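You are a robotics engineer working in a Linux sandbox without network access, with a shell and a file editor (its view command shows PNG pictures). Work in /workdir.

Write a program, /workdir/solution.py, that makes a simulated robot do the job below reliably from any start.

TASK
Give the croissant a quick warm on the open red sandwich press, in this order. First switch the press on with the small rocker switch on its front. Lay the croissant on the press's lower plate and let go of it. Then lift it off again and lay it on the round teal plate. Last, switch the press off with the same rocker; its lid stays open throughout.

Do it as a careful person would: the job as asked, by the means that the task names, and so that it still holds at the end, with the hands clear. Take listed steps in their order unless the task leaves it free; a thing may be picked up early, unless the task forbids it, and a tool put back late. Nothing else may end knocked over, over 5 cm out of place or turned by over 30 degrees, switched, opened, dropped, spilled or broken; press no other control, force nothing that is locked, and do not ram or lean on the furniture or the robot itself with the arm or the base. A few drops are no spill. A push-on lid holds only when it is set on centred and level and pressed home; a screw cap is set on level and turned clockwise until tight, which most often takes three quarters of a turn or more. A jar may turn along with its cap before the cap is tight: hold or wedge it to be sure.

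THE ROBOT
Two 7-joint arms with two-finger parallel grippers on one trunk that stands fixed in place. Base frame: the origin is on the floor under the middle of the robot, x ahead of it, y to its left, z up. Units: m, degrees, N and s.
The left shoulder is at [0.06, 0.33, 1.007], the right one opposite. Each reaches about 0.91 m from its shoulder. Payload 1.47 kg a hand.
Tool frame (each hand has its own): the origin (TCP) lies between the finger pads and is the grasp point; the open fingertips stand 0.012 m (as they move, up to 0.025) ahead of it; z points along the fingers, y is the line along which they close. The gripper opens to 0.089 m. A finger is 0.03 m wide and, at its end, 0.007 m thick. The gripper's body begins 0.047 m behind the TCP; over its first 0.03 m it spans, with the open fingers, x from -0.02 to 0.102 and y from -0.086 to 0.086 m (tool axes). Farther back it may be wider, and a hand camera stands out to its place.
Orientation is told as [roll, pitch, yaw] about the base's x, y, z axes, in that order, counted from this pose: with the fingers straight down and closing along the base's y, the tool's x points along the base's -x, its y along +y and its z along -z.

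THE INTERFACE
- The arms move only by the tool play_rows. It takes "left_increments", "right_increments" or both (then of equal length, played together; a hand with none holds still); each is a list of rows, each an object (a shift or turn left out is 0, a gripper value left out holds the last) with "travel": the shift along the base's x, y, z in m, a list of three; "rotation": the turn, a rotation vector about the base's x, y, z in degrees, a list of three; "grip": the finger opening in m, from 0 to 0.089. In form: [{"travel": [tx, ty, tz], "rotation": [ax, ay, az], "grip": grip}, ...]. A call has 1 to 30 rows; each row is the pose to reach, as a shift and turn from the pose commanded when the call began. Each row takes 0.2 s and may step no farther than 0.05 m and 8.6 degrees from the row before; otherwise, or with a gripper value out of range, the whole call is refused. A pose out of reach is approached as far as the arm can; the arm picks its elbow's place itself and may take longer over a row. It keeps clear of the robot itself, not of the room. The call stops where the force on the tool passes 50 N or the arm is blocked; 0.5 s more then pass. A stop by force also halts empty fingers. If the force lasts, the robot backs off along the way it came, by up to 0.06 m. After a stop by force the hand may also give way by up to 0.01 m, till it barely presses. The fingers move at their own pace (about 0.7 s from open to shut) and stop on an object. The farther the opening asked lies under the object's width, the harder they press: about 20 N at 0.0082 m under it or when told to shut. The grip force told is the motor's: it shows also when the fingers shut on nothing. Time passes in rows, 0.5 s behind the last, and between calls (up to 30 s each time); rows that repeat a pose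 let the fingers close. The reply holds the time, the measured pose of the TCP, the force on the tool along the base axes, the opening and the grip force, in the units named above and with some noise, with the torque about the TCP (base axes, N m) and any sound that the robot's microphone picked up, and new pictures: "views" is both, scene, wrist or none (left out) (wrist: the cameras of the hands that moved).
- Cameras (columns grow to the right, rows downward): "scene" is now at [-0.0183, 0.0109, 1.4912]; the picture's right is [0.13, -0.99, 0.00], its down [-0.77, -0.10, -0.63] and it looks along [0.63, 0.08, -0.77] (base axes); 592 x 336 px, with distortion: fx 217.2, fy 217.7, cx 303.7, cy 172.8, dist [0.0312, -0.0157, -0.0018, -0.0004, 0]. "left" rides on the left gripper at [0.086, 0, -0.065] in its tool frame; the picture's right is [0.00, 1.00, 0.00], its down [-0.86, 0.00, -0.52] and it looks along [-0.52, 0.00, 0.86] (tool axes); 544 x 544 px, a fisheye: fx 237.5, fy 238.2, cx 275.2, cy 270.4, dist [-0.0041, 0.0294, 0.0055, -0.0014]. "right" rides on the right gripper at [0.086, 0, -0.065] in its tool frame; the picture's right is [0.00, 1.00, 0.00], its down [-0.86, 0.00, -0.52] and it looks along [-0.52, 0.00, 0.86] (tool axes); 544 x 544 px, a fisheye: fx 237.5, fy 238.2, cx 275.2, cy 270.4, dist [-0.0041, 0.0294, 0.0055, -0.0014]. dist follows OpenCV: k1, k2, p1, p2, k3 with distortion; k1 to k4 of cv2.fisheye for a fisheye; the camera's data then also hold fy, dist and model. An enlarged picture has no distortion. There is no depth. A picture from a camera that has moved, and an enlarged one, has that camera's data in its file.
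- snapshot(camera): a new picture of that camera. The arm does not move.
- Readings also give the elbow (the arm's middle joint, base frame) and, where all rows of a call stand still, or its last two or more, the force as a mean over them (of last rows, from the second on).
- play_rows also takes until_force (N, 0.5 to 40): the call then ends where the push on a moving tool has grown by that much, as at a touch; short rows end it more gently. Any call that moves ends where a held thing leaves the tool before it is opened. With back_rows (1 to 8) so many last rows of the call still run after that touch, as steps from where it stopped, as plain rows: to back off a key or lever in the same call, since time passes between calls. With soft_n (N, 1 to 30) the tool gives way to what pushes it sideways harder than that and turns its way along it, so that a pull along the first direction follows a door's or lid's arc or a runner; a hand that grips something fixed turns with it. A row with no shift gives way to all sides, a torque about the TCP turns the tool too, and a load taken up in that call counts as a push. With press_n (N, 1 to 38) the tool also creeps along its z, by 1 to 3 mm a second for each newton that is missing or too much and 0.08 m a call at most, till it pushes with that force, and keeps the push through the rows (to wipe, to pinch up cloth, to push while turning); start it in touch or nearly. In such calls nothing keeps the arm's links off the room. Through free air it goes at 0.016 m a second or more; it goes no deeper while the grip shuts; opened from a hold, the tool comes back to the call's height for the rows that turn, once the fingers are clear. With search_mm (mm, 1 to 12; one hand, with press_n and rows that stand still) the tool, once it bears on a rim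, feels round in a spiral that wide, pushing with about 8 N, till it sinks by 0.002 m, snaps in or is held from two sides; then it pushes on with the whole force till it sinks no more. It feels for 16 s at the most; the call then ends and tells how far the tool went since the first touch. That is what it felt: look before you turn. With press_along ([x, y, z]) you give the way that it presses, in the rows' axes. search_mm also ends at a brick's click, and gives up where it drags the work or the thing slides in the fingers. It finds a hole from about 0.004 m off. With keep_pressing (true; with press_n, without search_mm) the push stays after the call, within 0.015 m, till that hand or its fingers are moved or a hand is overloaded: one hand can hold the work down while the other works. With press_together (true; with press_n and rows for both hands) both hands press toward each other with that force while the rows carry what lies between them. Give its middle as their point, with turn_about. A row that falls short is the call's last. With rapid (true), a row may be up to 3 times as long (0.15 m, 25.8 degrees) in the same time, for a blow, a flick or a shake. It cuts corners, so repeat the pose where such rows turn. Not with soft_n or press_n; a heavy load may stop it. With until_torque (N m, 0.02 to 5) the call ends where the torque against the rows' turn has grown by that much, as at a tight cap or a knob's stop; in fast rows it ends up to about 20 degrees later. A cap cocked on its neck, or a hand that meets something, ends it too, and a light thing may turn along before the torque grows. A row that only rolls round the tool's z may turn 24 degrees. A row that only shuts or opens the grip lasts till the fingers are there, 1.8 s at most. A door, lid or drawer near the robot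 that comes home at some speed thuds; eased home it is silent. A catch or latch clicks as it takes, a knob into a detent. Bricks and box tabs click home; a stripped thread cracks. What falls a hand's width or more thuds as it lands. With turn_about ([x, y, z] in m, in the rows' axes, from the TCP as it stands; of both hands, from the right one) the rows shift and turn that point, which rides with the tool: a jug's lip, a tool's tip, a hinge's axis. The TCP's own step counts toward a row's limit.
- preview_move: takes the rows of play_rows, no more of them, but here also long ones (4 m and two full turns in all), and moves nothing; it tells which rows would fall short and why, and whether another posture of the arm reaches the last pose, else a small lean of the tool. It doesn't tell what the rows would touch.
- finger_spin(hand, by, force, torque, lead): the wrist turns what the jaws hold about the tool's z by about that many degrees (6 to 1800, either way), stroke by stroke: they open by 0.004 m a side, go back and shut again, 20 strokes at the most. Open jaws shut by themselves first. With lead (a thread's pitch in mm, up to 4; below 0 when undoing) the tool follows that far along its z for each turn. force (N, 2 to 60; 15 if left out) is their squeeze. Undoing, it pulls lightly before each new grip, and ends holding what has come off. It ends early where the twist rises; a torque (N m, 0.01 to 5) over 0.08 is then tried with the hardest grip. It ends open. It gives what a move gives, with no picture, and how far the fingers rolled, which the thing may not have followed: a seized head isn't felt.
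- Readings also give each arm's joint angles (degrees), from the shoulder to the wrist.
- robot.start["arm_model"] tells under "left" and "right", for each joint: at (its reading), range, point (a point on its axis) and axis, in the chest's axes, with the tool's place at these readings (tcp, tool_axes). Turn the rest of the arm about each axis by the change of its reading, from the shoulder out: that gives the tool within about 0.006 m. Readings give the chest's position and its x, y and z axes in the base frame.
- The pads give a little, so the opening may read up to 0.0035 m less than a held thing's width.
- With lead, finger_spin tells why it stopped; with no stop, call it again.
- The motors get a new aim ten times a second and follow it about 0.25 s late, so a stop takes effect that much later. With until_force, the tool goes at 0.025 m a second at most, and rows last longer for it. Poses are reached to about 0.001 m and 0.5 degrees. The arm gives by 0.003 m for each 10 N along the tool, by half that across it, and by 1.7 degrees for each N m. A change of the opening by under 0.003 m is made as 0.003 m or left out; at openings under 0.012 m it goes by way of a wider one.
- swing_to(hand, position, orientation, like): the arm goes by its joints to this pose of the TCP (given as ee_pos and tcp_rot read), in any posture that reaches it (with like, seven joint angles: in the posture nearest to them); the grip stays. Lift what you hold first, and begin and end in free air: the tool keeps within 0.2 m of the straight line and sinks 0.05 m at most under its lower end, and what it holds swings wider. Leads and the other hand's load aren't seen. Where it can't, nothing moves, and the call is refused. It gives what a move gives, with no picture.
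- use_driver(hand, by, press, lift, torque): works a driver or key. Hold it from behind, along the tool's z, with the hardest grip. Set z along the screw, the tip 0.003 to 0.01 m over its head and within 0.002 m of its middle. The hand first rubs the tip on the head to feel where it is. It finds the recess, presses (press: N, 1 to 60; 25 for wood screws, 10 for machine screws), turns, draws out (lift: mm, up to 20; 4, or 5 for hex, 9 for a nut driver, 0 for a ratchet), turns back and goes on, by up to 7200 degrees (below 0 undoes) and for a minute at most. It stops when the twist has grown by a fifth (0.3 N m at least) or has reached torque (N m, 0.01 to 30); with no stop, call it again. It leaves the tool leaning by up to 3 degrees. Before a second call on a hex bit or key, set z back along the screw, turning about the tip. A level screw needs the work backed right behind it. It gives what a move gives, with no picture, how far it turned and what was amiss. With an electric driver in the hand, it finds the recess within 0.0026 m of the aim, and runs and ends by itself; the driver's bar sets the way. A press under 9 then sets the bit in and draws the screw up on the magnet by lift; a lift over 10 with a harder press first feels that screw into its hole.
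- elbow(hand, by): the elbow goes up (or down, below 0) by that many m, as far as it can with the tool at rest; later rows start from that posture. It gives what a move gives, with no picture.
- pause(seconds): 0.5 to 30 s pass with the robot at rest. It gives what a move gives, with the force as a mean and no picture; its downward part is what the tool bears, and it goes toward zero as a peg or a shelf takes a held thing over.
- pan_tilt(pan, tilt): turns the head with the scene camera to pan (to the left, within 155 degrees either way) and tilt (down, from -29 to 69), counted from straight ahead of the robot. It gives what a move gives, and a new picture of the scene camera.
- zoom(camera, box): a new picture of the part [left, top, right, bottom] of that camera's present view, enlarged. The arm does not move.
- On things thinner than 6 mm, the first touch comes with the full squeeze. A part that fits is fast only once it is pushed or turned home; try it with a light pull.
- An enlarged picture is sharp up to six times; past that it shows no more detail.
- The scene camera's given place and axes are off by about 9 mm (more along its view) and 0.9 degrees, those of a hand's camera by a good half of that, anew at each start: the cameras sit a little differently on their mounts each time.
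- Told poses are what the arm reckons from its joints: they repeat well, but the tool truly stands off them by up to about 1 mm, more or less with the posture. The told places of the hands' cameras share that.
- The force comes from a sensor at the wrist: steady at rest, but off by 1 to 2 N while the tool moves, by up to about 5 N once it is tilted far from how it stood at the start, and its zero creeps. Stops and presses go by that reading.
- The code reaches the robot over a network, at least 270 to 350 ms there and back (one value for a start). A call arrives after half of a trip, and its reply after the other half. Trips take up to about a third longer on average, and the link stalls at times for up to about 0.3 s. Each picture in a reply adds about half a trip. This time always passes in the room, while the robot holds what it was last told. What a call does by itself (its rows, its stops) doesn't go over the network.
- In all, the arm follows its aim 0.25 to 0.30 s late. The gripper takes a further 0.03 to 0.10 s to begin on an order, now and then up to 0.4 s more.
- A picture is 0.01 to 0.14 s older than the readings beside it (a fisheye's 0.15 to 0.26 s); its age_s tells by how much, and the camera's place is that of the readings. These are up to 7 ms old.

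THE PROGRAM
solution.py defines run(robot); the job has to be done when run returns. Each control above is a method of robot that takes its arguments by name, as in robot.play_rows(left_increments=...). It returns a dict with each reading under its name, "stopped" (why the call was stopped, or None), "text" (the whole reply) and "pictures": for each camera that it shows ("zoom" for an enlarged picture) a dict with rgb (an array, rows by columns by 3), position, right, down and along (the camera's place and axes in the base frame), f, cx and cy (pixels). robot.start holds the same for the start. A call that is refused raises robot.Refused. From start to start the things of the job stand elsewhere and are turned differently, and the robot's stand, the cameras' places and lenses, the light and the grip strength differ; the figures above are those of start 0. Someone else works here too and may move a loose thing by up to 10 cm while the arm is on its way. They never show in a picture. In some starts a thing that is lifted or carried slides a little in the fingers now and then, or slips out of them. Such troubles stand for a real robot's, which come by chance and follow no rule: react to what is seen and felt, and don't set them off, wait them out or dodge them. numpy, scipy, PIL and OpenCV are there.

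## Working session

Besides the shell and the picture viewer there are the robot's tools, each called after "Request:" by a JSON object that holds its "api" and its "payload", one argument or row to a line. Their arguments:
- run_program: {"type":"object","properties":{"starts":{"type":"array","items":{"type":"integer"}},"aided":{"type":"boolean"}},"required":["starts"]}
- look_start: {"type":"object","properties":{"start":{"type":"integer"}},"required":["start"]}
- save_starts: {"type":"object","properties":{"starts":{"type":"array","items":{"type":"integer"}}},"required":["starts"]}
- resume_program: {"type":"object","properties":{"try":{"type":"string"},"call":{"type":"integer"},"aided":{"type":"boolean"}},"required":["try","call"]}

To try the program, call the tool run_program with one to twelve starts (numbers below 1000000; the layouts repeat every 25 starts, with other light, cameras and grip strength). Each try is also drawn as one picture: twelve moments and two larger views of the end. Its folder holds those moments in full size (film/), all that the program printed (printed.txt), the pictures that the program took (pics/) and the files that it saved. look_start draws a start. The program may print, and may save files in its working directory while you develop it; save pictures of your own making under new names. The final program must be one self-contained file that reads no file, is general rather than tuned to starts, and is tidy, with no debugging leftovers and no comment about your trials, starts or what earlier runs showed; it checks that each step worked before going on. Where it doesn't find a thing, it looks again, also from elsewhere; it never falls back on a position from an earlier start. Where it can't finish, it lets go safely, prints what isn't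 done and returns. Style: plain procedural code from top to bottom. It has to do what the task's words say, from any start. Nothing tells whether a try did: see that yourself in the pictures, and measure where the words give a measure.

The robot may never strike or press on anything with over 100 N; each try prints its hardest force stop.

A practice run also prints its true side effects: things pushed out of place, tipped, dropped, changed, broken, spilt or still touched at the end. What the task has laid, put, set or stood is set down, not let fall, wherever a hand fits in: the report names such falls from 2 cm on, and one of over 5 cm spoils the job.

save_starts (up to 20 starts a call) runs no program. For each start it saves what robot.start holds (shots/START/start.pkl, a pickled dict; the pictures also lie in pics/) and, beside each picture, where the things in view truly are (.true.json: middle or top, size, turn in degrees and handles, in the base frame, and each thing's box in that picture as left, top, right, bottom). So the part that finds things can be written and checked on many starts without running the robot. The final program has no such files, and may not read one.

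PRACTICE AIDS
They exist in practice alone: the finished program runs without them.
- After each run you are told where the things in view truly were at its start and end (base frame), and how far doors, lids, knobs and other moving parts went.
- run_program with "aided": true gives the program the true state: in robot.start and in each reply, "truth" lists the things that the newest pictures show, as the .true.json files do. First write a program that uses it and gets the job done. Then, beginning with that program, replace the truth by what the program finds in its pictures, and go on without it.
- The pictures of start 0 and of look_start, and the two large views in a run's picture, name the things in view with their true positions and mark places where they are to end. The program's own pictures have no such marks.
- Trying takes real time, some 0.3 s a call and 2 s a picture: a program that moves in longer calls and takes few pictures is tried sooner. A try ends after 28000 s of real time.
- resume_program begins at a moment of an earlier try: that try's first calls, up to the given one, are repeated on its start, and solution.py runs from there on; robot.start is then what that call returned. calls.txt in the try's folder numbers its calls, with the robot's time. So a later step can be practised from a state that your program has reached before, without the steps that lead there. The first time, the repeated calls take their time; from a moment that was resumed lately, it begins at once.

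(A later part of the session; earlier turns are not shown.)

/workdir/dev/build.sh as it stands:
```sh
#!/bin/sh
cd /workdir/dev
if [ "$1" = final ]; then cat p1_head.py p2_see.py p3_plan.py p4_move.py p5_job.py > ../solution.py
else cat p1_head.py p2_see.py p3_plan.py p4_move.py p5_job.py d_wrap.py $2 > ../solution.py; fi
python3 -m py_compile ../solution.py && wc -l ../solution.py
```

```bash
cd /workdir/dev; cat p5_job.py; cat d_wrap.py x6.py
```

```text
# ---------------------------------------------------------------- moving the croissant

def carrying_route(world, hand, grasp, start, goal):
    """A low route for the hand with the croissant in it, from a pose to just over a goal frame, or None."""
    pose = GRASPS['position'][grasp], GRASPS['axes'][grasp]
    balls = np.vstack([hand_balls(0.06), croissant_balls((to_frame(pose, np.zeros(3)), pose[1].T))])
    return find_route(world, hand, start, shifted(grasp_pose(goal, grasp), CARRY_HEIGHT * UP), balls, low=True)


def choose_transfer(world, goals):
    """The best (hand, grasp, goal frame) that the arm can carry out from where it is, or None."""
    for _, hand, grasp, goal in transfer_options(world, world['croissant'], goals)[:25]:
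        make_way_for(world, hand)
        set_fingers(world, hand, OPEN)
        taking = grasp_pose(world['croissant'], grasp)
        approach = free_route(world, hand, grasp_pose(world['croissant'], grasp, HOVER))
        carry = carrying_route(world, hand, grasp, shifted(taking, CARRY_HEIGHT * UP), goal)
        leaving = [grasp_pose(goal, grasp), grasp_pose(goal, grasp, HOVER)]
        if approach and carry and would_reach(world, hand, [*approach[1::2], taking, *carry[1::2], *leaving]):
            return hand, grasp, goal
    return None


def choose_goal(world, hand, grasp, goals):
    """The best goal frame that the hand can carry the croissant to as it holds it now, or None."""
    swivels = [degrees_between(grasp_pose(frame, grasp), pose_of(world, hand)) for frame in goals[0]]
    costs = grasp_costs(world, hand, goals[0], [grasp])[:, 0] + goals[1] + 0.2 * (np.array(swivels) / 90) ** 2
    for index in np.argsort(costs)[:min(6, np.isfinite(costs).sum())]:
        route = carrying_route(world, hand, grasp, pose_of(world, hand), goals[0][index])
        if route and would_reach(world, hand, [*route, grasp_pose(goals[0][index], grasp)]):
            return goals[0][index]
    return None


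def reach_round(world, hand, grasp):
    """Lowers the open fingers round the croissant by stages, and after each checks that it still lies in between."""
    planned = world['croissant']
    if not note_loose_things(world, look(world, hand)) or not is_near(world['croissant'], planned, 0.03, 20):
        return False
    for out, step in ((0.04, 0.003), (0.02, GENTLE_STEP), (0.0, GENTLE_STEP)):
        expected = world['croissant']
        if not is_near(expected, planned, 0.003, 3) and np.isinf(grasp_costs(world, hand, [expected], [grasp])[0, 0]):
            return False
        if not follow(world, hand, [grasp_pose(expected, grasp, out)], step, until_force=2.5):
            return False
        seen = note_croissant(world, track_croissant(look(world, hand), expected))
        if not seen or not is_near(world['croissant'], expected, 0.012, 15):
            return False
    return True


def settled_grip(world, hand):
    """The grip force once the fingers have come to rest."""
    for _ in range(5):
        width = world['readings'][f'{hand}_gripper_width']
        stopped = order(world, 'pause', seconds=0.5)['stopped']
        if not stopped and abs(world['readings'][f'{hand}_gripper_width'] - width) < 0.001:
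            break
    return world['readings'][f'{hand}_gripper_force']


def squeeze(world, hand, grasp):
    """Closes the fingers to a soft hold, and a little more while that is slack. False if nothing is between them."""
    for tighter in (0, 0.003, 0.006, 0.009):
        set_fingers(world, hand, GRASPS['hold'][grasp] - tighter)
        force = settled_grip(world, hand)
        if force > SLACK_GRIP:
            break
    return force > 1


def take_hold(world, hand, grasp):
    """Goes to the croissant and takes it in the fingers. If that fails, the open hand withdraws."""
    if not go_to(world, hand, grasp_pose(world['croissant'], grasp, HOVER)):
        return False
    hovering = pose_of(world, hand)
    if reach_round(world, hand, grasp) and squeeze(world, hand, grasp):
        world['held'] = look(world, hand)['crust'] > 0
        return True
    set_fingers(world, hand, OPEN)
    follow(world, hand, [hovering], 0.008)
    return False


def looks_held(world, hand):
    """Whether the croissant fills the hand camera's view much as it did when it was taken."""
    return look(world, hand)['crust'][world['held']].mean() > 0.75


def is_holding(world, hand):
    """Soft food springs back against the fingers while it is between them. Where it barely does, the camera decides."""
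    return world['readings'][f'{hand}_gripper_force'] > SLACK_GRIP or looks_held(world, hand)


def lift(world, hand):
    """Raises the croissant off what it lies on. True if it has come along with the fingers."""
    raised = shifted(pose_of(world, hand), CARRY_HEIGHT * UP)
    for _ in range(3):
        if follow(world, hand, [raised], 0.005) or not is_holding(world, hand):
            break
    return looks_held(world, hand)


def carry_to(world, hand, grasp, goal, goals_of):
    """Carries the croissant to just over its goal, and on to a new goal if the teal plate is no longer where it was."""
    for _ in range(4):
        route = carrying_route(world, hand, grasp, pose_of(world, hand), goal)
        arrived = route is not None and follow(world, hand, route, CARRY_STEP)
        if not is_holding(world, hand):
            return
        if np.linalg.norm((goal[0] - world['plate'])[:2]) < PLATE_RADIUS:
            for camera in (hand, other(hand), 'scene'):
                if note_plate(world, find_plate(look(world, camera))):
                    break
            arrived = arrived and np.linalg.norm((goal[0] - world['plate'])[:2]) < 0.01
        if arrived:
            return
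        goals = goals_of(world)
        goal = choose_goal(world, hand, grasp, goals) or choose_goal(world, hand, grasp, stopovers(world, goals))
        if goal is None:
            return


def set_down(world, hand, grasp):
    """Lowers the croissant straight down till the surface takes its weight. False if it has left the fingers."""
    pose = pose_of(world, hand)
    middle = pose[0] - pose[1] @ GRASPS['axes'][grasp].T @ GRASPS['position'][grasp]
    end = shifted(pose, (support_height(world, middle) + CROISSANT_HALF_HEIGHT - 0.002 - middle[2]) * UP)
    for force in (1.8, 3):
        if is_holding(world, hand) and pose_of(world, hand)[0][2] > end[0][2] + 0.008:
            follow(world, hand, [end], GENTLE_STEP, until_force=force)
    return is_holding(world, hand)


def let_go(world, hand, grasp):
    """Opens the fingers and draws them out along the way that this grasp comes in."""
    set_fingers(world, hand, OPEN)
    pose = pose_of(world, hand)
    follow(world, hand, [shifted(pose, HOVER * pose[1] @ GRASPS['axes'][grasp].T @ GRASPS['out'][grasp])], 0.008)


def push_clear(world):
    """Pushes a croissant that lies too close to the press for a grasp away from it. False if it lies elsewhere."""
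    middle = to_frame(world['press'], world['croissant'][0])
    offset = middle - np.clip(middle, [PRESS_FRONT, -PRESS_SIDE, 0], [1, PRESS_SIDE, 2])
    distance = np.linalg.norm(offset)
    if not 0.01 < distance < 0.065:
        return False
    away = offset / distance
    gap = middle - min(distance + 0.002, 0.04) * away
    pusher = choose_pusher(world, LOWEST_EDGE, gap + 0.045 * UP)
    if pusher is None:
        return False
    hand, tilt = pusher
    make_way_for(world, hand)
    set_fingers(world, hand, 0)
    if go_to(world, hand, pushing_pose(world, tilt, LOWEST_EDGE, gap + HOVER * UP)):
        follow(world, hand, [pushing_pose(world, tilt, LOWEST_EDGE, gap)], GENTLE_STEP, until_force=2)
        push = world['press'][1] @ away * (0.075 - distance) + 0.001 * UP
        follow(world, hand, [shifted(pose_of(world, hand), push)], GENTLE_STEP, until_force=4)
        follow(world, hand, [shifted(pose_of(world, hand), HOVER * UP)], 0.008)
    set_fingers(world, hand, OPEN)
    find_again(world, hand)
    return True


def transfer(world, goals_of):
    """One go at moving the croissant to the best of some goals, or else to a place from where that can be done.

    True if the fingers set it down and it was then found again.
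    """
    goals = goals_of(world)
    choice = choose_transfer(world, goals) or choose_transfer(world, stopovers(world, goals))
    if choice is None:
        if not push_clear(world):
            world['croissant'] = None
            survey(world)
        return False
    hand, grasp, goal = choice
    taking = grasp_pose(world['croissant'], grasp)
    lifted = laid = False
    if take_hold(world, hand, grasp):
        lifted = lift(world, hand)
        if lifted:
            carry_to(world, hand, grasp, goal, goals_of)
        laid = set_down(world, hand, grasp)
        let_go(world, hand, grasp)
    if not lifted:
        world['setbacks'][hand].append(taking)
    return find_again(world, hand) and laid


def on_grill(world):
    u, v, _ = to_frame(world['press'], world['croissant'][0])
    return abs(u) < GRILL_HALF[0] - 0.04 and abs(v) < GRILL_HALF[1] - 0.05 and lies_flat(world, world['croissant'])


def on_plate(world):
    return np.linalg.norm((world['croissant'][0] - world['plate'])[:2]) < 0.025


def lay_croissant(world, goals_of, is_there):
    """Moves the croissant till it is seen to lie at its goal, set down there by the fingers."""
    for _ in range(10):
        if world['croissant'] is None:
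            break
        if transfer(world, goals_of) and is_there(world):
            return True
    return False


# ---------------------------------------------------------------- the rocker switch

def push_rocker(world, hand, tilt, spot, force):
    """Lowers the shut fingertips to a spot in front of the rocker, pushes till the force has grown, and withdraws."""
    before = pushing_pose(world, tilt, LEADING_EDGE, spot)
    above = shifted(before, HOVER * UP)
    set_fingers(world, hand, 0)
    if not go_to(world, hand, above):
        return
    if follow(world, hand, [before], 0.002, until_force=2.5):
        depths = [*np.arange(0.001, 0.0245, 0.001), 0.02, 0.016]
        poses = [shifted(before, depth * world['press'][1][:, 0]) for depth in depths]
        order(world, 'play_rows', **rows_for(world, hand, poses), until_force=force, back_rows=2)
        follow(world, hand, [before], 0.005)
    follow(world, hand, [above], 0.01)


def switch_press(world, on):
    """Pushes the rocker's lower half for on or its upper half for off, firmer each time, till the pilot lamp agrees."""
    height = ROCKER_MIDDLE + (-ROCKER_LEVER if on else ROCKER_LEVER)
    for force, aside in ((12, 0), (16, 0), (16, 0.003), (16, -0.003), (25, 0), (38, 0)):
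        spot = np.array([ROCKER_FACE - 0.008, world['rocker'] + aside, height])
        pusher = choose_pusher(world, LEADING_EDGE, spot)
        if pusher is None:
            if world['croissant'] is None:
                return False
            transfer(world, lambda now: stopovers(now, grill_goals(now)))
            continue
        hand, tilt = pusher
        if inspect_press(world, hand, world['rocker'] + 0.02) and choose_pusher(world, LEADING_EDGE, spot):
            spot[1] = world['rocker'] + aside
            push_rocker(world, hand, tilt, spot, force)
        pic = inspect_press(world, hand, world['rocker'] + 0.02)
        if pic and (lamp_glow(pic, world['press'], world['rocker']) > LAMP_LIT) == on:
            return True
    return False


# ---------------------------------------------------------------- the job

def warm_and_serve(world):
    """The steps between switching on and switching off. Gives those that aren't done."""
    if not lay_croissant(world, grill_goals, on_grill):
        return ['warming the croissant on the press', 'laying it on the teal plate']
    order(world, 'pause', seconds=WARMING_SECONDS)
    if not lay_croissant(world, plate_goals, on_plate):
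        return ['laying the croissant on the teal plate']
    return []


def run(robot):
    world = {'robot': robot, 'readings': robot.start, 'camera_shift': {hand: np.zeros(3) for hand in HANDS},
             'press': None, 'rocker': None, 'plate': None, 'croissant': None, 'neighbours': [], 'views': [],
             'held': None, 'setbacks': {hand: [] for hand in HANDS}}
    if not get_bearings(world):
        not_done = ['any step, as the press, its rocker, the croissant or the teal plate was not found']
    elif not switch_press(world, on=True):
        not_done = ['switching the press on, and all later steps']
    else:
        not_done = warm_and_serve(world)
        if not switch_press(world, on=False):
            not_done.append('switching the press off')
    for hand in HANDS:
        park(world, hand)
    if not_done:
        print('Not done: ' + '; '.join(not_done) + '.')
    else:
        print('The croissant was warmed and lies on the teal plate; the press is off.')


# ======== development wrapper (not part of the final program)
import pickle, time, traceback, types
LOG = open('log.txt', 'w')
DATA = []
TRUTH = {}
DEPTH = [0]
W = [None]
def log(*a):
    print('  ' * DEPTH[0] + ' '.join(str(x) for x in a), file=LOG); LOG.flush()
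def brief(x):
    if isinstance(x, dict):
        if 'rgb' in x: return 'pic'
        if 'robot' in x: return ''
        return '{' + ' '.join(f'{k}:{brief(v)}' for k, v in x.items()) + '}'
    if isinstance(x, tuple) and len(x) == 2 and getattr(x[1], 'shape', 0) == (3, 3):
        e = Rotation.from_matrix(x[1]).as_euler('ZYX', degrees=True)
        return f'<{np.round(x[0], 4).tolist()} {np.round(e).astype(int).tolist()}>'
    if isinstance(x, (list, tuple)):
        return f'[{len(x)}..{brief(x[-1])}]' if len(x) > 4 else '(' + ','.join(brief(v) for v in x) + ')'
    if isinstance(x, np.ndarray): return str(np.round(x, 4).tolist()) if x.size < 5 else 'arr'
    if isinstance(x, float): return f'{x:.4g}'
    if callable(x): return x.__name__
    return str(x)
def traced(name, quiet=False):
    f = globals()[name]
    def g(*a, **k):
        if a and isinstance(a[0], dict) and 'robot' in a[0]: W[0] = a[0]
        if not quiet: log(name, *[brief(x) for x in a], *[f'{q}={brief(v)}' for q, v in k.items()])
        DEPTH[0] += 1
        t0 = time.process_time()
        try: r = f(*a, **k)
        finally: DEPTH[0] -= 1
        extra = ''
        if name in ('find_croissant', 'track_croissant') and r and 'croissant' in TRUTH:
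            c = TRUTH['croissant']; extra = f"ERR {((r['frame'][0] - c['centre']) * 1000).round(1).tolist()} {wrap(heading_of(r['frame'][1][:, 0]) - c['yaw'], 180):.1f}"
        if name == 'looks_held': extra = '%.2f' % with_colours(DATA[-1]['pic'])['crust'][a[0]['held']].mean()
        if name == 'find_plate' and r and 'teal plate' in TRUTH:
            extra = f"ERR {((r['middle'] - TRUTH['teal plate']['centre'])[:2] * 1000).round(1).tolist()}"
        if name == 'find_press' and r and 'second sandwich press plate' in TRUTH:
            extra = f"ERR {((r['frame'][0] - TRUTH['second sandwich press plate']['top'])[:2] * 1000).round(1).tolist()}"
        if name == 'choose_transfer' and r:
            extra = str(grid([0, 180], [0, 15, 25, 35, 42, 49, 55], [-27, -20, -10, 0, 10, 20, 27], [-20, -10, 0, 10, 20])[r[1]])
        log(('' if quiet else '=> ') + name, brief(r), extra, f'({time.process_time() - t0:.1f}s)' if time.process_time() - t0 > 1.5 else '')
        return r
    g.__name__ = name
    globals()[name] = g
for _n in 'survey inspect_press choose_transfer reach_round squeeze lift push_clear carry_to set_down transfer lay_croissant push_rocker switch_press let_go find_again choose_goal'.split():
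    if _n in globals(): traced(_n)
for _n in 'looks_held find_press find_rocker camera_shift lamp_glow find_plate find_croissant find_neighbour track_croissant go_to'.split():
    if _n in globals(): traced(_n, True)
def held(p, r):
    c = [t for t in r.get('truth', []) if t['name'] == 'croissant']
    if not c or np.linalg.norm(c[0]['centre'] - p[0]) > 0.13: return ''
    c = c[0]; h = turn('z', heading_of(p[1][:, 0] + p[1][:, 2]))
    return f"C{((c['centre'] - p[0]) @ h * 1000).round().astype(int).tolist()} y{c['yaw']:.0f} t{c.get('tilt')} foot{c['foot_top_z'][0]}"
class Proxy:
    def __init__(s, robot): s.r = robot; s.start = robot.start; s.Refused = robot.Refused; s.n = 0; s.last = dict(robot.start)
    def __getattr__(s, name):
        def call(**k):
            s.n += 1
            try: r = getattr(s.r, name)(**k)
            except Exception as e:
                log(f'#{s.n} {name} REFUSED', str(e)[:300]); raise
            s.last.update(r)
            for t in r.get('truth', []): TRUTH[t['name']] = t
            hand = k.get('hand') or ('left' if 'left_increments' in k else 'right' if 'right_increments' in k else None)
            if name == 'pause': log(f"#{s.n} t{r['time_s']} pause", *[f"{h} {r[h + '_gripper_width']} {r[h + '_gripper_force']} {r.get(h + '_mean force')}" for h in HANDS if r[h + '_gripper_width'] < 0.08], r['stopped'] or '')
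            elif name == 'preview_move':
                if 'would fall short' in r['text']: log(f'#{s.n} preview', r['text'][:260])
            elif hand:
                p = pose_of({'readings': s.last}, hand)
                heard = [l for l in r['text'].split('\n') if l.startswith('heard')]
                log(f"#{s.n} t{r['time_s']} {name} {hand} n{len(k.get(hand + '_increments', []))}", brief(p), 'F', r[hand + '_contact_force'], 'w', r[hand + '_gripper_width'], r[hand + '_gripper_force'],
                    'J', [round(j) for j in r[hand + '_joint angles'] + [1000 * e for e in r[hand + '_elbow']]], held(p, r), ('STOP ' + r['stopped'][:110]) if r['stopped'] else '', *heard)
            for cam, pic in (r.get('pictures') or {}).items():
                log(f'#{s.n} picture {cam}')
                DATA.append({'n': s.n, 'cam': cam, 'pic': pic, 'truth': dict(TRUTH), 'stack': [f.name for f in traceback.extract_stack()],
                             'pose': pose_of({'readings': s.last}, cam) if cam in HANDS else None, 'width': s.last.get(cam + '_gripper_width'),
                             'world': {q: v for q, v in (W[0] or {}).items() if q not in ('robot', 'readings', 'views')}.copy() | {'camera_shift': dict((W[0] or {}).get('camera_shift', {}))}})
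            return r
        return call
_run = run
def run(robot):
    for t in robot.start.get('truth', []): TRUTH[t['name']] = t
    try: _run(Proxy(robot))
    except Exception: log(traceback.format_exc()); raise
    finally: pickle.dump(DATA, open('data.pkl', 'wb'))

# test only: lets the croissant fall at a chosen point of a carry
import zlib
_carry = carry_to
FAKE = {}
def carry_to(world, hand, grasp, goal, goals_of):
    if not FAKE:
        rng = np.random.default_rng(zlib.crc32(world['robot'].start['pictures']['scene']['rgb'].tobytes()))
        FAKE.update(which=1, at=rng.uniform(-0.005, 0.06), n=0)
    if FAKE['n'] == FAKE['which']:
        route = in_steps([pose_of(world, hand), *carrying_route(world, hand, grasp, pose_of(world, hand), goal)], 0.002)
        mids = np.array([to_frame(world['press'], p[0] - p[1] @ GRASPS['axes'][grasp].T @ GRASPS['position'][grasp]) for p in route])
        out = np.maximum(PRESS_FRONT - mids[:, 0], np.abs(mids[:, 1]) - PRESS_SIDE)
        i = int(np.argmin(np.abs(out - FAKE['at'])))
        log('FAKE SLIP', FAKE, mids[i])
        follow(world, hand, route[:i + 1], CARRY_STEP)
        set_fingers(world, hand, OPEN)
        follow(world, hand, [shifted(pose_of(world, hand), 0.05 * UP)], CARRY_STEP)
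        set_fingers(world, hand, SOFT_HOLD)
        FAKE['n'] += 1
        return
    FAKE['n'] += 1
    return _carry(world, hand, grasp, goal, goals_of)
```

```bash
cd /workdir/dev; mkdir -p bak4; cp p*.py d_wrap.py bak4/; ./build.sh final; ls /workdir; ls /workdir/*/ | head -80; cat lg.sh summ.py
```

```text
1125 ../solution.py
__pycache__
dev
pics
runs
shots
solution.py
start0
/workdir/__pycache__/:
solution.cpython-313.pyc

/workdir/dev/:
bak1
bak2
bak3
bak4
build.sh
d_wrap.py
e1.py
e2.py
e3.py
e4.py
hl.sh
hs.sh
lg.sh
lib0.py
mont.py
outl.pkl
p1_head.py
p2_see.py
p3_plan.py
p4_move.py
p5_job.py
summ.py
t_bri.py
t_bri2.py
t_cal.py
t_collect.py
t_cr.py
t_err.py
t_fit.py
t_gap.py
t_gr.py
t_lamp.py
t_map.py
t_map2.py
t_model.py
t_nb.py
t_pics.py
t_plan.py
t_refit.py
t_route.py
t_track.py
t_view.py
x1.py
x2.py
x3.py
x4.py
x5.py
x6.py
x7.py
x8.py

/workdir/pics/:

/workdir/runs/:
003_start0
004_start0
005_start18
006_start15
006_start18
007_start100
007_start104
007_start105
007_start113
007_start117
007_start119
007_start122
007_start123
008_start0
009_start0
010_start1
010_start13
010_start22
010_start5
011_start22
012_start22
013_start22
#!/bin/sh
# lg.sh RUN PATTERN N: compact log from the first match on
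f=/workdir/runs/$1/log.txt; n=$(grep -n "$2" $f | head -1| cut -d: -f1)
sed -n "$n,\$p" $f | sed -E 's/ J \[[^]]*\]//; s/STOP stopped in row ([0-9]+) \([a-z ]*\): /STOP \1 /; s/play_rows //; s/ cost:[0-9.]*//' | grep -v "go_to True\|picture\|choose_transfer  (\|=> let_go\|find_again\|camera_shift\|find_plate\|^ *reach_round\|^ *squeeze\|^ *lift\|^ *set_down\|^ *let_go" | cut -c1-190 | sed 's/^ *//' | head -n $3
import sys,glob,re,os
for d in sorted(sum([glob.glob(f'/workdir/runs/{a}*') for a in sys.argv[1:]],[]),key=lambda d:(d.split('/')[-1][:3],int(d.split('start')[-1]))):
    L=open(d+'/log.txt').read()
    g=lambda p:re.findall(p,L)
    print(os.path.basename(d),'t',g(r' t(\d+)\.')[-1],'|',open(d+'/printed.txt').read().strip()[:18],'| push',len(g(r'\n\s*push_rocker')),'click',len(g('heard: .*click')),'lamp',[round(float(x),2) for x in g(r'lamp_glow (\S+)')],
      '| tr',''.join(x[0] for x in g(r'=> transfer (\w+)')),[h[0]+re.sub(r'[ .]+',',',x.strip(' .')) for h,x in g(r'choose_transfer \((\w+),.*\[\s*\d+\.([^\]]*)\]')],
      'held',*g(r'looks_held \w+ (\S+)'),'fmax',max([float(x) for x in g(r' w 0\.0[4-6]\d* ([0-9.]+)')]+[0]),'| rr',''.join(x[0] for x in g(r'=> reach_round (\w+)')),'| short',len(g('would fall short')),'goF',len(g('go_to False')),'ref',len(g('REFUSED')),'surv',len(g('=> survey')),'regoal',len(g('=> choose_goal')),
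      '|',set(x[:50] for x in g(r'STOP [^:]*: (.*)') if 'force on the tool changed' not in x) or '',set(x for x in g(r'heard: (.*)') if x!='click') or '','TRACEBACK' if 'Traceback' in L else '')
```

```bash
cd /workdir/dev; python3 summ.py 030 031; ./lg.sh 031_start400 "reach_round" 90
```

```text
030_start300 t 225 | The croissant was  | push 2 click 2 lamp [0.5, 0.02] | tr FTT ['l42,0,0', 'l42,0,0', 'l42,0,0'] held 0.99 0.00 0.00 0.00 0.00 0.98 0.99 fmax 3.5 | rr TTT | short 0 goF 0 ref 0 surv 1 regoal 0 | {'the held thing left the tool; the commanded pose i'}  
030_start301 t 181 | The croissant was  | push 2 click 2 lamp [0.4, 0.01] | tr TT ['r15,-27,0', 'r49,0,0'] held 0.93 0.98 fmax 3.9 | rr TT | short 0 goF 0 ref 0 surv 1 regoal 1 | {'the held thing left the tool; the commanded pose i'}  
030_start302 t 203 | The croissant was  | push 2 click 2 lamp [0.27, 0.01] | tr FTT ['r35,0,0', 'r35,0,0', 'l49,0,0'] held 0.97 0.98 fmax 3.8 | rr FTT | short 0 goF 0 ref 0 surv 1 regoal 0 |   
030_start303 t 172 | The croissant was  | push 2 click 2 lamp [0.56, 0.0] | tr TT ['r42,0,0', 'r49,0,0'] held 0.95 0.98 fmax 3.8 | rr TT | short 0 goF 0 ref 0 surv 1 regoal 0 |   
030_start304 t 215 | The croissant was  | push 2 click 2 lamp [0.44, 0.0] | tr FFTT ['r42,10,10', 'r25,20,0', 'r35,10,0', 'l49,0,0'] held 0.98 0.99 fmax 4.2 | rr FFTT | short 0 goF 0 ref 0 surv 1 regoal 0 |   
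030_start305 t 384 | The croissant was  | push 2 click 2 lamp [0.35, 0.02] | tr FTFFFTFT ['l15,10,0', 'l0,10,0', 'l35,0,0', 'l0,0,-10', 'l25,0,0', 'l25,0,0'] held 0.98 0.41 0.41 0.41 0.41 0.98 0.99 0.26 0.27 0.27 0.27 0.98 0.92 0.17 0.17 0.17 0.17 0.99 fmax 5.8 | rr TTTTTT | short 0 goF 0 ref 0 surv 1 regoal 0 | {'the held thing left the tool; the commanded pose i'}  
030_start306 t 200 | The croissant was  | push 2 click 2 lamp [0.3, 0.0] | tr TT ['r0,-27,0', 'l49,0,0'] held 0.95 0.98 fmax 3.7 | rr TT | short 0 goF 0 ref 0 surv 1 regoal 0 |   
030_start307 t 192 | The croissant was  | push 2 click 2 lamp [0.68, 0.02] | tr TT ['r42,0,0', 'l49,0,0'] held 0.98 0.99 fmax 3.9 | rr TT | short 0 goF 0 ref 0 surv 1 regoal 0 |   
030_start308 t 210 | The croissant was  | push 2 click 2 lamp [0.39, 0.01] | tr FTT ['r49,-10,-10', 'r42,0,0', 'r49,0,0'] held 0.98 0.56 0.56 0.56 0.56 0.98 0.99 fmax 3.8 | rr TTT | short 0 goF 0 ref 0 surv 1 regoal 0 | {'the held thing left the tool; the commanded pose i'}  
030_start309 t 174 | The croissant was  | push 2 click 2 lamp [0.43, 0.01] | tr TT ['r42,0,0', 'r42,0,0'] held 0.98 0.98 fmax 3.9 | rr TT | short 0 goF 0 ref 0 surv 1 regoal 0 |   
030_start313 t 231 | The croissant was  | push 2 click 2 lamp [0.4, 0.0] | tr TTT ['r25,20,0', 'r35,20,10', 'l42,0,0'] held 0.98 0.99 0.98 0.99 0.99 fmax 3.5 | rr TTT | short 0 goF 0 ref 0 surv 1 regoal 2 |   
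030_start323 t 306 | The croissant was  | push 2 click 2 lamp [0.48, 0.01] | tr FFFTTT ['r0,27,0', 'r15,20,0', 'r42,20,10', 'r15,-27,0', 'l42,0,0', 'l42,0,0'] held 0.97 0.98 0.99 fmax 3.5 | rr FFFTTT | short 16 goF 0 ref 2 surv 1 regoal 2 |   
031_start400 t 250 | The croissant was  | push 2 click 2 lamp [0.39, 0.01] | tr TFT ['l42,0,0', 'l49,0,0', 'l0,10,-10'] held 0.98 0.99 0.00 0.00 0.00 0.99 0.99 0.99 0.96 0.96 fmax 7.5 | rr TTT | short 0 goF 0 ref 0 surv 1 regoal 0 | {'the held thing left the tool; the commanded pose i'}  
031_start402 t 474 | Not done: laying t | push 3 click 2 lamp [0.41, 0.39, 0.01] | tr FFTFFFFFFFFFF ['r42,0,0', 'r42,0,0', 'r42,0,0', 'l49,0,0'] held 0.99 0.50 0.50 0.50 0.50 0.98 0.34 0.34 0.34 0.98 0.85 0.80 0.00 0.00 0.00 0.00 fmax 4.0 | rr TTTT | short 0 goF 0 ref 0 surv 2 regoal 1 | {'the held thing left the tool; the commanded pose i'}  
031_start403 t 260 | Not done: laying t | push 2 click 2 lamp [0.36, 0.01] | tr TFFFFFFFFFF ['r42,0,0', 'r49,0,0'] held 0.96 0.99 0.31 0.32 0.30 fmax 3.8 | rr TT | short 0 goF 0 ref 0 surv 8 regoal 0 |   
031_start404 t 397 | Not done: laying t | push 2 click 2 lamp [0.33, 0.01] | tr FTFFFFFFFFFF ['r35,10,0', 'r35,0,0', 'l49,0,0'] held 0.99 0.98 0.37 0.36 0.37 fmax 3.5 | rr FTT | short 0 goF 0 ref 0 surv 1 regoal 0 |   
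031_start407 t 228 | The croissant was  | push 2 click 2 lamp [0.55, 0.01] | tr TFT ['r35,0,0', 'l49,0,0', 'l15,0,0'] held 0.98 0.98 0.29 0.29 0.29 0.93 0.88 0.89 fmax 4.4 | rr TTT | short 0 goF 0 ref 0 surv 1 regoal 0 |   
031_start409 t 298 | The croissant was  | push 2 click 2 lamp [0.34, 0.01] | tr TFFFFT ['r42,0,0', 'r42,0,0', 'l55,0,-20'] held 0.99 0.99 0.20 0.20 0.20 0.95 0.93 0.93 0.93 0.93 fmax 3.8 | rr TTT | short 0 goF 0 ref 0 surv 1 regoal 0 | {'the held thing left the tool; the commanded pose i'}  
031_start410 t 220 | Not done: warming  | push 1 click 1 lamp [0.32] | tr TFFFFFFFFFFFFFFF ['r49,0,0', 'r49,0,0'] held 0.98 0.96 0.16 0.16 0.16 fmax 3.8 | rr TT | short 22 goF 14 ref 0 surv 1 regoal 2 |   
031_start411 t 228 | The croissant was  | push 2 click 2 lamp [0.27, 0.01] | tr TFT ['l49,0,0', 'l49,0,0', 'l49,0,0'] held 0.97 0.99 0.31 0.31 0.31 0.99 0.99 0.99 fmax 3.8 | rr TTT | short 0 goF 0 ref 0 surv 1 regoal 0 |   
031_start412 t 281 | The croissant was  | push 2 click 2 lamp [0.41, 0.01] | tr TFFFT ['r42,0,0', 'r49,0,0', 'l55,0,-20'] held 0.95 0.98 0.26 0.26 0.26 0.96 0.84 0.84 0.84 0.85 0.86 fmax 6.4 | rr TTT | short 0 goF 0 ref 0 surv 1 regoal 0 | {'the held thing left the tool; the commanded pose i'}  
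031_start414 t 279 | The croissant was  | push 2 click 2 lamp [0.41, 0.01] | tr FFFTT ['r42,0,0', 'r42,0,0', 'r42,0,0', 'r35,0,0', 'l49,0,0'] held 0.99 0.14 0.14 0.14 0.14 0.98 0.14 0.14 0.14 0.99 0.98 fmax 3.9 | rr FTTTT | short 0 goF 0 ref 0 surv 1 regoal 0 | {'the held thing left the tool; the commanded pose i'}  
find_croissant {frame:<[0.5686, -0.2664, 0.9269] [-63, 0, 0]> fit:0.9778} ERR [0.6, 0.6, -0.1] -0.6 
#38 t75.9 left n10 <[0.5604, -0.2526, 0.9726] [-63, -42, 180]> F [-0.3, 0.4, 0.2] w 0.0888 0.1 C[16, 0, -46] y-62 t0 foot0.9 
track_croissant {frame:<[0.5686, -0.2665, 0.9269] [-62, 0, 0]> fit:0.9587} ERR [0.6, 0.5, -0.1] -0.3 
#40 t80.0 left n13 <[0.5639, -0.2572, 0.9533] [-63, -42, -180]> F [-0.1, 0.5, 0.2] w 0.0888 0.0 C[11, -1, -26] y-62 t0 foot0.9 
track_croissant {frame:<[0.5686, -0.2668, 0.9268] [-62, 0, 0]> fit:0.9343} ERR [0.6, 0.2, -0.2] -0.0 
#42 t84.0 left n13 <[0.567, -0.2628, 0.9365] [-62, -42, -180]> F [-0.5, 0.7, 0.1] w 0.0888 0.0 C[4, -1, -9] y-62 t0 foot0.9 
track_croissant {frame:<[0.5688, -0.2672, 0.9268] [-61, 0, 0]> fit:0.8408} ERR [0.8, -0.2, -0.2] 0.8 
=> reach_round True  
#44 t86.7 left n1 <[0.5663, -0.2622, 0.9357] [-62, -42, -179]> F [-0.5, 0.1, -0.1] w 0.0568 2.9 C[7, 1, -7] y-62 t1 foot0.902 STOP 1 the held thing left the tool; the commanded pose is
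#45 t88.0 pause left 0.0568 1.8 [-0.32, 0.33, -0.03] 
#46 t89.8 left n1 <[0.5663, -0.2624, 0.9355] [-62, -42, -180]> F [-0.6, 0.2, 0.1] w 0.056 5.9 C[8, 0, -8] y-62 t0 foot0.9 STOP 1 the held thing left the tool; the commanded pose is now
#47 t91.1 pause left 0.0524 7.1 [-0.18, 0.35, 0.14] 
#48 t92.4 pause left 0.0624 0.7 [-0.16, 0.28, 0.18] 
#49 t93.8 pause left 0.052 3.5 [-0.17, 0.36, 0.21] 
#50 t95.1 pause left 0.052 4.1 [-0.02, 0.3, 0.85] 
=> squeeze True  
#52 t97.7 left n6 <[0.5665, -0.2623, 0.9613] [-62, -42, -179]> F [-0.3, 0.3, -0.8] w 0.0516 3.6 C[10, 1, -9] y-62 t0 foot0.925 
looks_held True 0.98 
=> lift True  
carry_to  left 157 <[0.8138, -0.0007, 0.985] [-20, 0, 0]> grill_goals
#54 t104.3 left n26 <[0.8091, 0.0004, 1.0184] [-20, -42, 180]> F [-0.2, 0.6, -0.9] w 0.0516 3.6 C[10, 0, -9] y-21 t1 foot0.982 
=> carry_to None  
#55 t109.0 left n19 <[0.809, 0.0007, 0.994] [-20, -42, 180]> F [0.1, 0.5, 0.1] w 0.052 4.5 C[11, 0, -9] y-21 t0 foot0.958 STOP 19 the force on the tool changed by as much as was asked;
=> set_down True  
#56 t110.5 left n1 <[0.809, 0.0007, 0.994] [-20, -42, 180]> F [-0.2, 0.8, -0.1] w 0.0884 0.1 C[11, 0, -9] y-21 t0 foot0.958 
#57 t113.2 left n9 <[0.791, 0.0073, 1.0561] [-20, -42, 180]> F [0.3, 0.8, -0.6] w 0.0884 0.1 C[30, 0, -71] y-21 t0 foot0.958 
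find_croissant {frame:<[0.8194, -0.0043, 0.9849] [160, 0, 0]> fit:0.8849} ERR [0.4, -1.3, -0.1] 0.7 
=> transfer True  
=> lay_croissant True  
#59 t117.9 pause 
lay_croissant  plate_goals on_plate
transfer  plate_goals
=> choose_transfer (left,192,<[0.6958, 0.2718, 0.933] [0, 0, 0]>) [ 0. 49.  0.  0.] 
#62 t119.7 left n1 <[0.7919, 0.0064, 1.0561] [-21, -49, -180]> F [0.3, 0.8, -0.5] w 0.0884 0.0 C[29, 1, -71] y-21 t0 foot0.958 
find_croissant {frame:<[0.8195, -0.0053, 0.9849] [160, 0, 0]> fit:0.9562} ERR [0.5, -2.3, -0.1] 0.7 
#64 t123.4 left n9 <[0.8006, 0.0015, 1.0311] [-20, -49, 180]> F [-0.1, 0.8, -0.2] w 0.0884 0.0 C[19, 2, -46] y-21 t0 foot0.958 
track_croissant {frame:<[0.8205, -0.0043, 0.9849] [-20, 0, 0]> fit:0.8871} ERR [1.5, -1.3, -0.1] 0.9 
#66 t127.7 left n14 <[0.807, 0.0003, 1.0123] [-20, -49, -180]> F [0.1, 0.8, -0.3] w 0.0884 0.0 C[12, 1, -27] y-21 t0 foot0.958 
track_croissant {frame:<[0.8218, -0.0038, 0.9848] [-20, 0, 0]> fit:0.9545} ERR [2.8, -0.8, -0.2] 1.4 
#68 t131.9 left n14 <[0.8152, -0.0013, 0.9941] [-20, -49, -180]> F [0.0, 1.0, 0.0] w 0.0884 0.1 C[4, 0, -9] y-21 t0 foot0.958 
track_croissant {frame:<[0.8245, -0.0037, 0.9847] [-18, 0, 0]> fit:0.7638} ERR [5.5, -0.7, -0.3] 3.3 
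=> reach_round True  
#70 t134.0 left n1 <[0.815, -0.0014, 0.9946] [-20, -49, -180]> F [0.0, 0.9, 0.7] w 0.056 1.0 C[5, 1, -10] y-20 t0 foot0.958 
#71 t135.3 pause left 0.056 1.3 [0.15, 0.87, 0.85] 
#72 t137.0 left n1 <[0.815, -0.0011, 0.9929] [-19, -49, 179]> F [0.1, 1.0, -1.0] w 0.054 2.6 C[5, 1, -7] y-20 t0 foot0.958 STOP 1 the held thing left the tool; the commanded pose is no
#73 t138.3 pause left 0.054 2.4 [0.08, 1.03, -0.94] 
=> squeeze True  
#75 t140.9 left n6 <[0.8151, -0.0008, 1.0181] [-19, -49, 179]> F [0.3, 1.0, -1.0] w 0.054 2.3 C[5, 0, -7] y-20 t0 foot0.984 
looks_held True 0.99 
=> lift True  
FAKE SLIP {'which': 1, 'at': 0.02218530045677201, 'n': 1} [-0.07946022  0.17293732  1.00799357]
#77 t145.0 left n13 <[0.7338, 0.1731, 1.0163] [-7, -49, 179]> F [0.0, 0.9, -1.5] w 0.054 1.7 C[5, 1, -6] y-8 t0 foot0.982 
#78 t146.4 left n1 <[0.7342, 0.1736, 1.0163] [-7, -49, 179]> F [0.2, 0.7, -0.6] w 0.0888 0.0  
#79 t148.2 left n4 <[0.7329, 0.1743, 1.0668] [-7, -49, 179]> F [0.4, 1.0, -0.6] w 0.0888 0.0  
#80 t149.6 left n1 <[0.734, 0.1742, 1.0665] [-7, -49, 180]> F [0.3, 0.9, -0.6] w 0.056 0.0  
looks_held False 0.00 
looks_held False 0.00 
looks_held False 0.00 
=> set_down False  
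#84 t152.7 left n1 <[0.734, 0.1742, 1.0664] [-7, -49, 180]> F [0.3, 1.1, -0.4] w 0.0888 0.1  
#85 t155.4 left n9 <[0.7125, 0.1762, 1.1281] [-7, -49, 180]> F [0.6, 1.0, -0.6] w 0.0888 0.0  
find_croissant {frame:<[0.7395, 0.2966, 0.933] [165, 0, 0]> fit:0.8994} ERR [-1.5, 1.6, -3.0] 0.3 
=> transfer False  
transfer  plate_goals
=> choose_transfer (left,21,<[0.6974, 0.2732, 0.933] [-10, 0, 0]>) [  0.   0.  10. -10.] 
#89 t159.6 left n8 <[0.7354, 0.2843, 1.006] [-25, 0, -170]> F [0.3, 0.0, -0.5] w 0.0888 0.1 C[3, 12, -70] y-15 t107 foot0.888 
find_croissant {frame:<[0.7378, 0.2965, 0.933] [164, 0, 0]> fit:0.7439} ERR [-3.2, 1.5, -3.0] -1.4 
#91 t163.3 left n9 <[0.7357, 0.2882, 0.982] [-26, 0, -170]> F [0.1, 0.0, 0.2] w 0.0888 0.0 C[3, 8, -46] y-15 t107 foot0.888 
track_croissant {frame:<[0.7376, 0.2966, 0.9329] [-17, 0, 0]> fit:0.72} ERR [-3.4, 1.6, -3.1] -1.7 
#93 t167.6 left n14 <[0.7374, 0.2908, 0.9626] [-27, 0, -170]> F [0.2, 0.3, 0.2] w 0.0888 0.1 C[2, 5, -27] y-15 t107 foot0.888 
track_croissant {frame:<[0.7373, 0.2966, 0.9329] [-18, 0, 0]> fit:0.7796} ERR [-3.7, 1.6, -3.1] -2.6 
#95 t171.8 left n14 <[0.7383, 0.295, 0.9415] [-28, 0, -170]> F [0.0, 0.2, 0.0] w 0.0888 0.0 C[3, 1, -5] y-15 t107 foot0.888 
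track_croissant {frame:<[0.7371, 0.2965, 0.9328] [-18, 0, 0]> fit:0.7127} ERR [-3.9, 1.5, -3.2] -3.0 
=> reach_round True  
#97 t174.1 left n1 <[0.7383, 0.2946, 0.942] [-28, 0, -170]> F [0.2, 0.0, 0.7] w 0.0556 1.6 C[2, 1, -6] y-15 t106 foot0.888 
#98 t175.4 pause left 0.0556 0.8 [0.45, 0.32, 0.9] 
#99 t176.7 left n1 <[0.7382, 0.2946, 0.9422] [-28, 0, -170]> F [0.2, 0.3, 0.9] w 0.0536 2.2 C[3, 1, -6] y-15 t105 foot0.888 
#100 t178.0 pause left 0.0536 1.4 [0.23, 0.13, 0.81] 
#101 t179.8 left n1 <[0.738, 0.2937, 0.9417] [-28, 0, -170]> F [0.5, -0.5, 1.1] w 0.0532 7.5 C[2, 1, -6] y-18 t105 foot0.889 STOP 1 the held thing left the tool; the commanded pose is 
#102 t181.1 pause left 0.0508 1.0 [0.1, 0.25, 0.1] 
#103 t182.4 pause left 0.0508 1.1 [0.01, 0.32, -0.27] 
#104 t184.1 left n1 <[0.738, 0.2938, 0.9414] [-28, 0, -170]> F [0.3, -0.2, 0.1] w 0.0484 1.2 C[2, 1, -5] y-28 t102 foot0.894 STOP 1 the held thing left the tool; the commanded pose is 
#105 t185.4 pause left 0.0484 1.7 [0.0, 0.14, 0.09] 
=> squeeze True  
#107 t188.0 left n6 <[0.7383, 0.2939, 0.9658] [-28, 0, -170]> F [0.1, 0.2, -0.7] w 0.048 1.2 C[2, 1, -6] y-28 t101 foot0.918 
looks_held True 0.99 
=> lift True  
carry_to  left 21 <[0.6974, 0.2732, 0.933] [-10, 0, 0]> plate_goals
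#109 t190.4 left n5 <[0.6983, 0.2713, 0.9687] [-20, 0, -170]> F [0.2, 0.1, -0.5] w 0.048 2.0 C[2, 1, -6] y-20 t101 foot0.922 
looks_held True 0.99 
```

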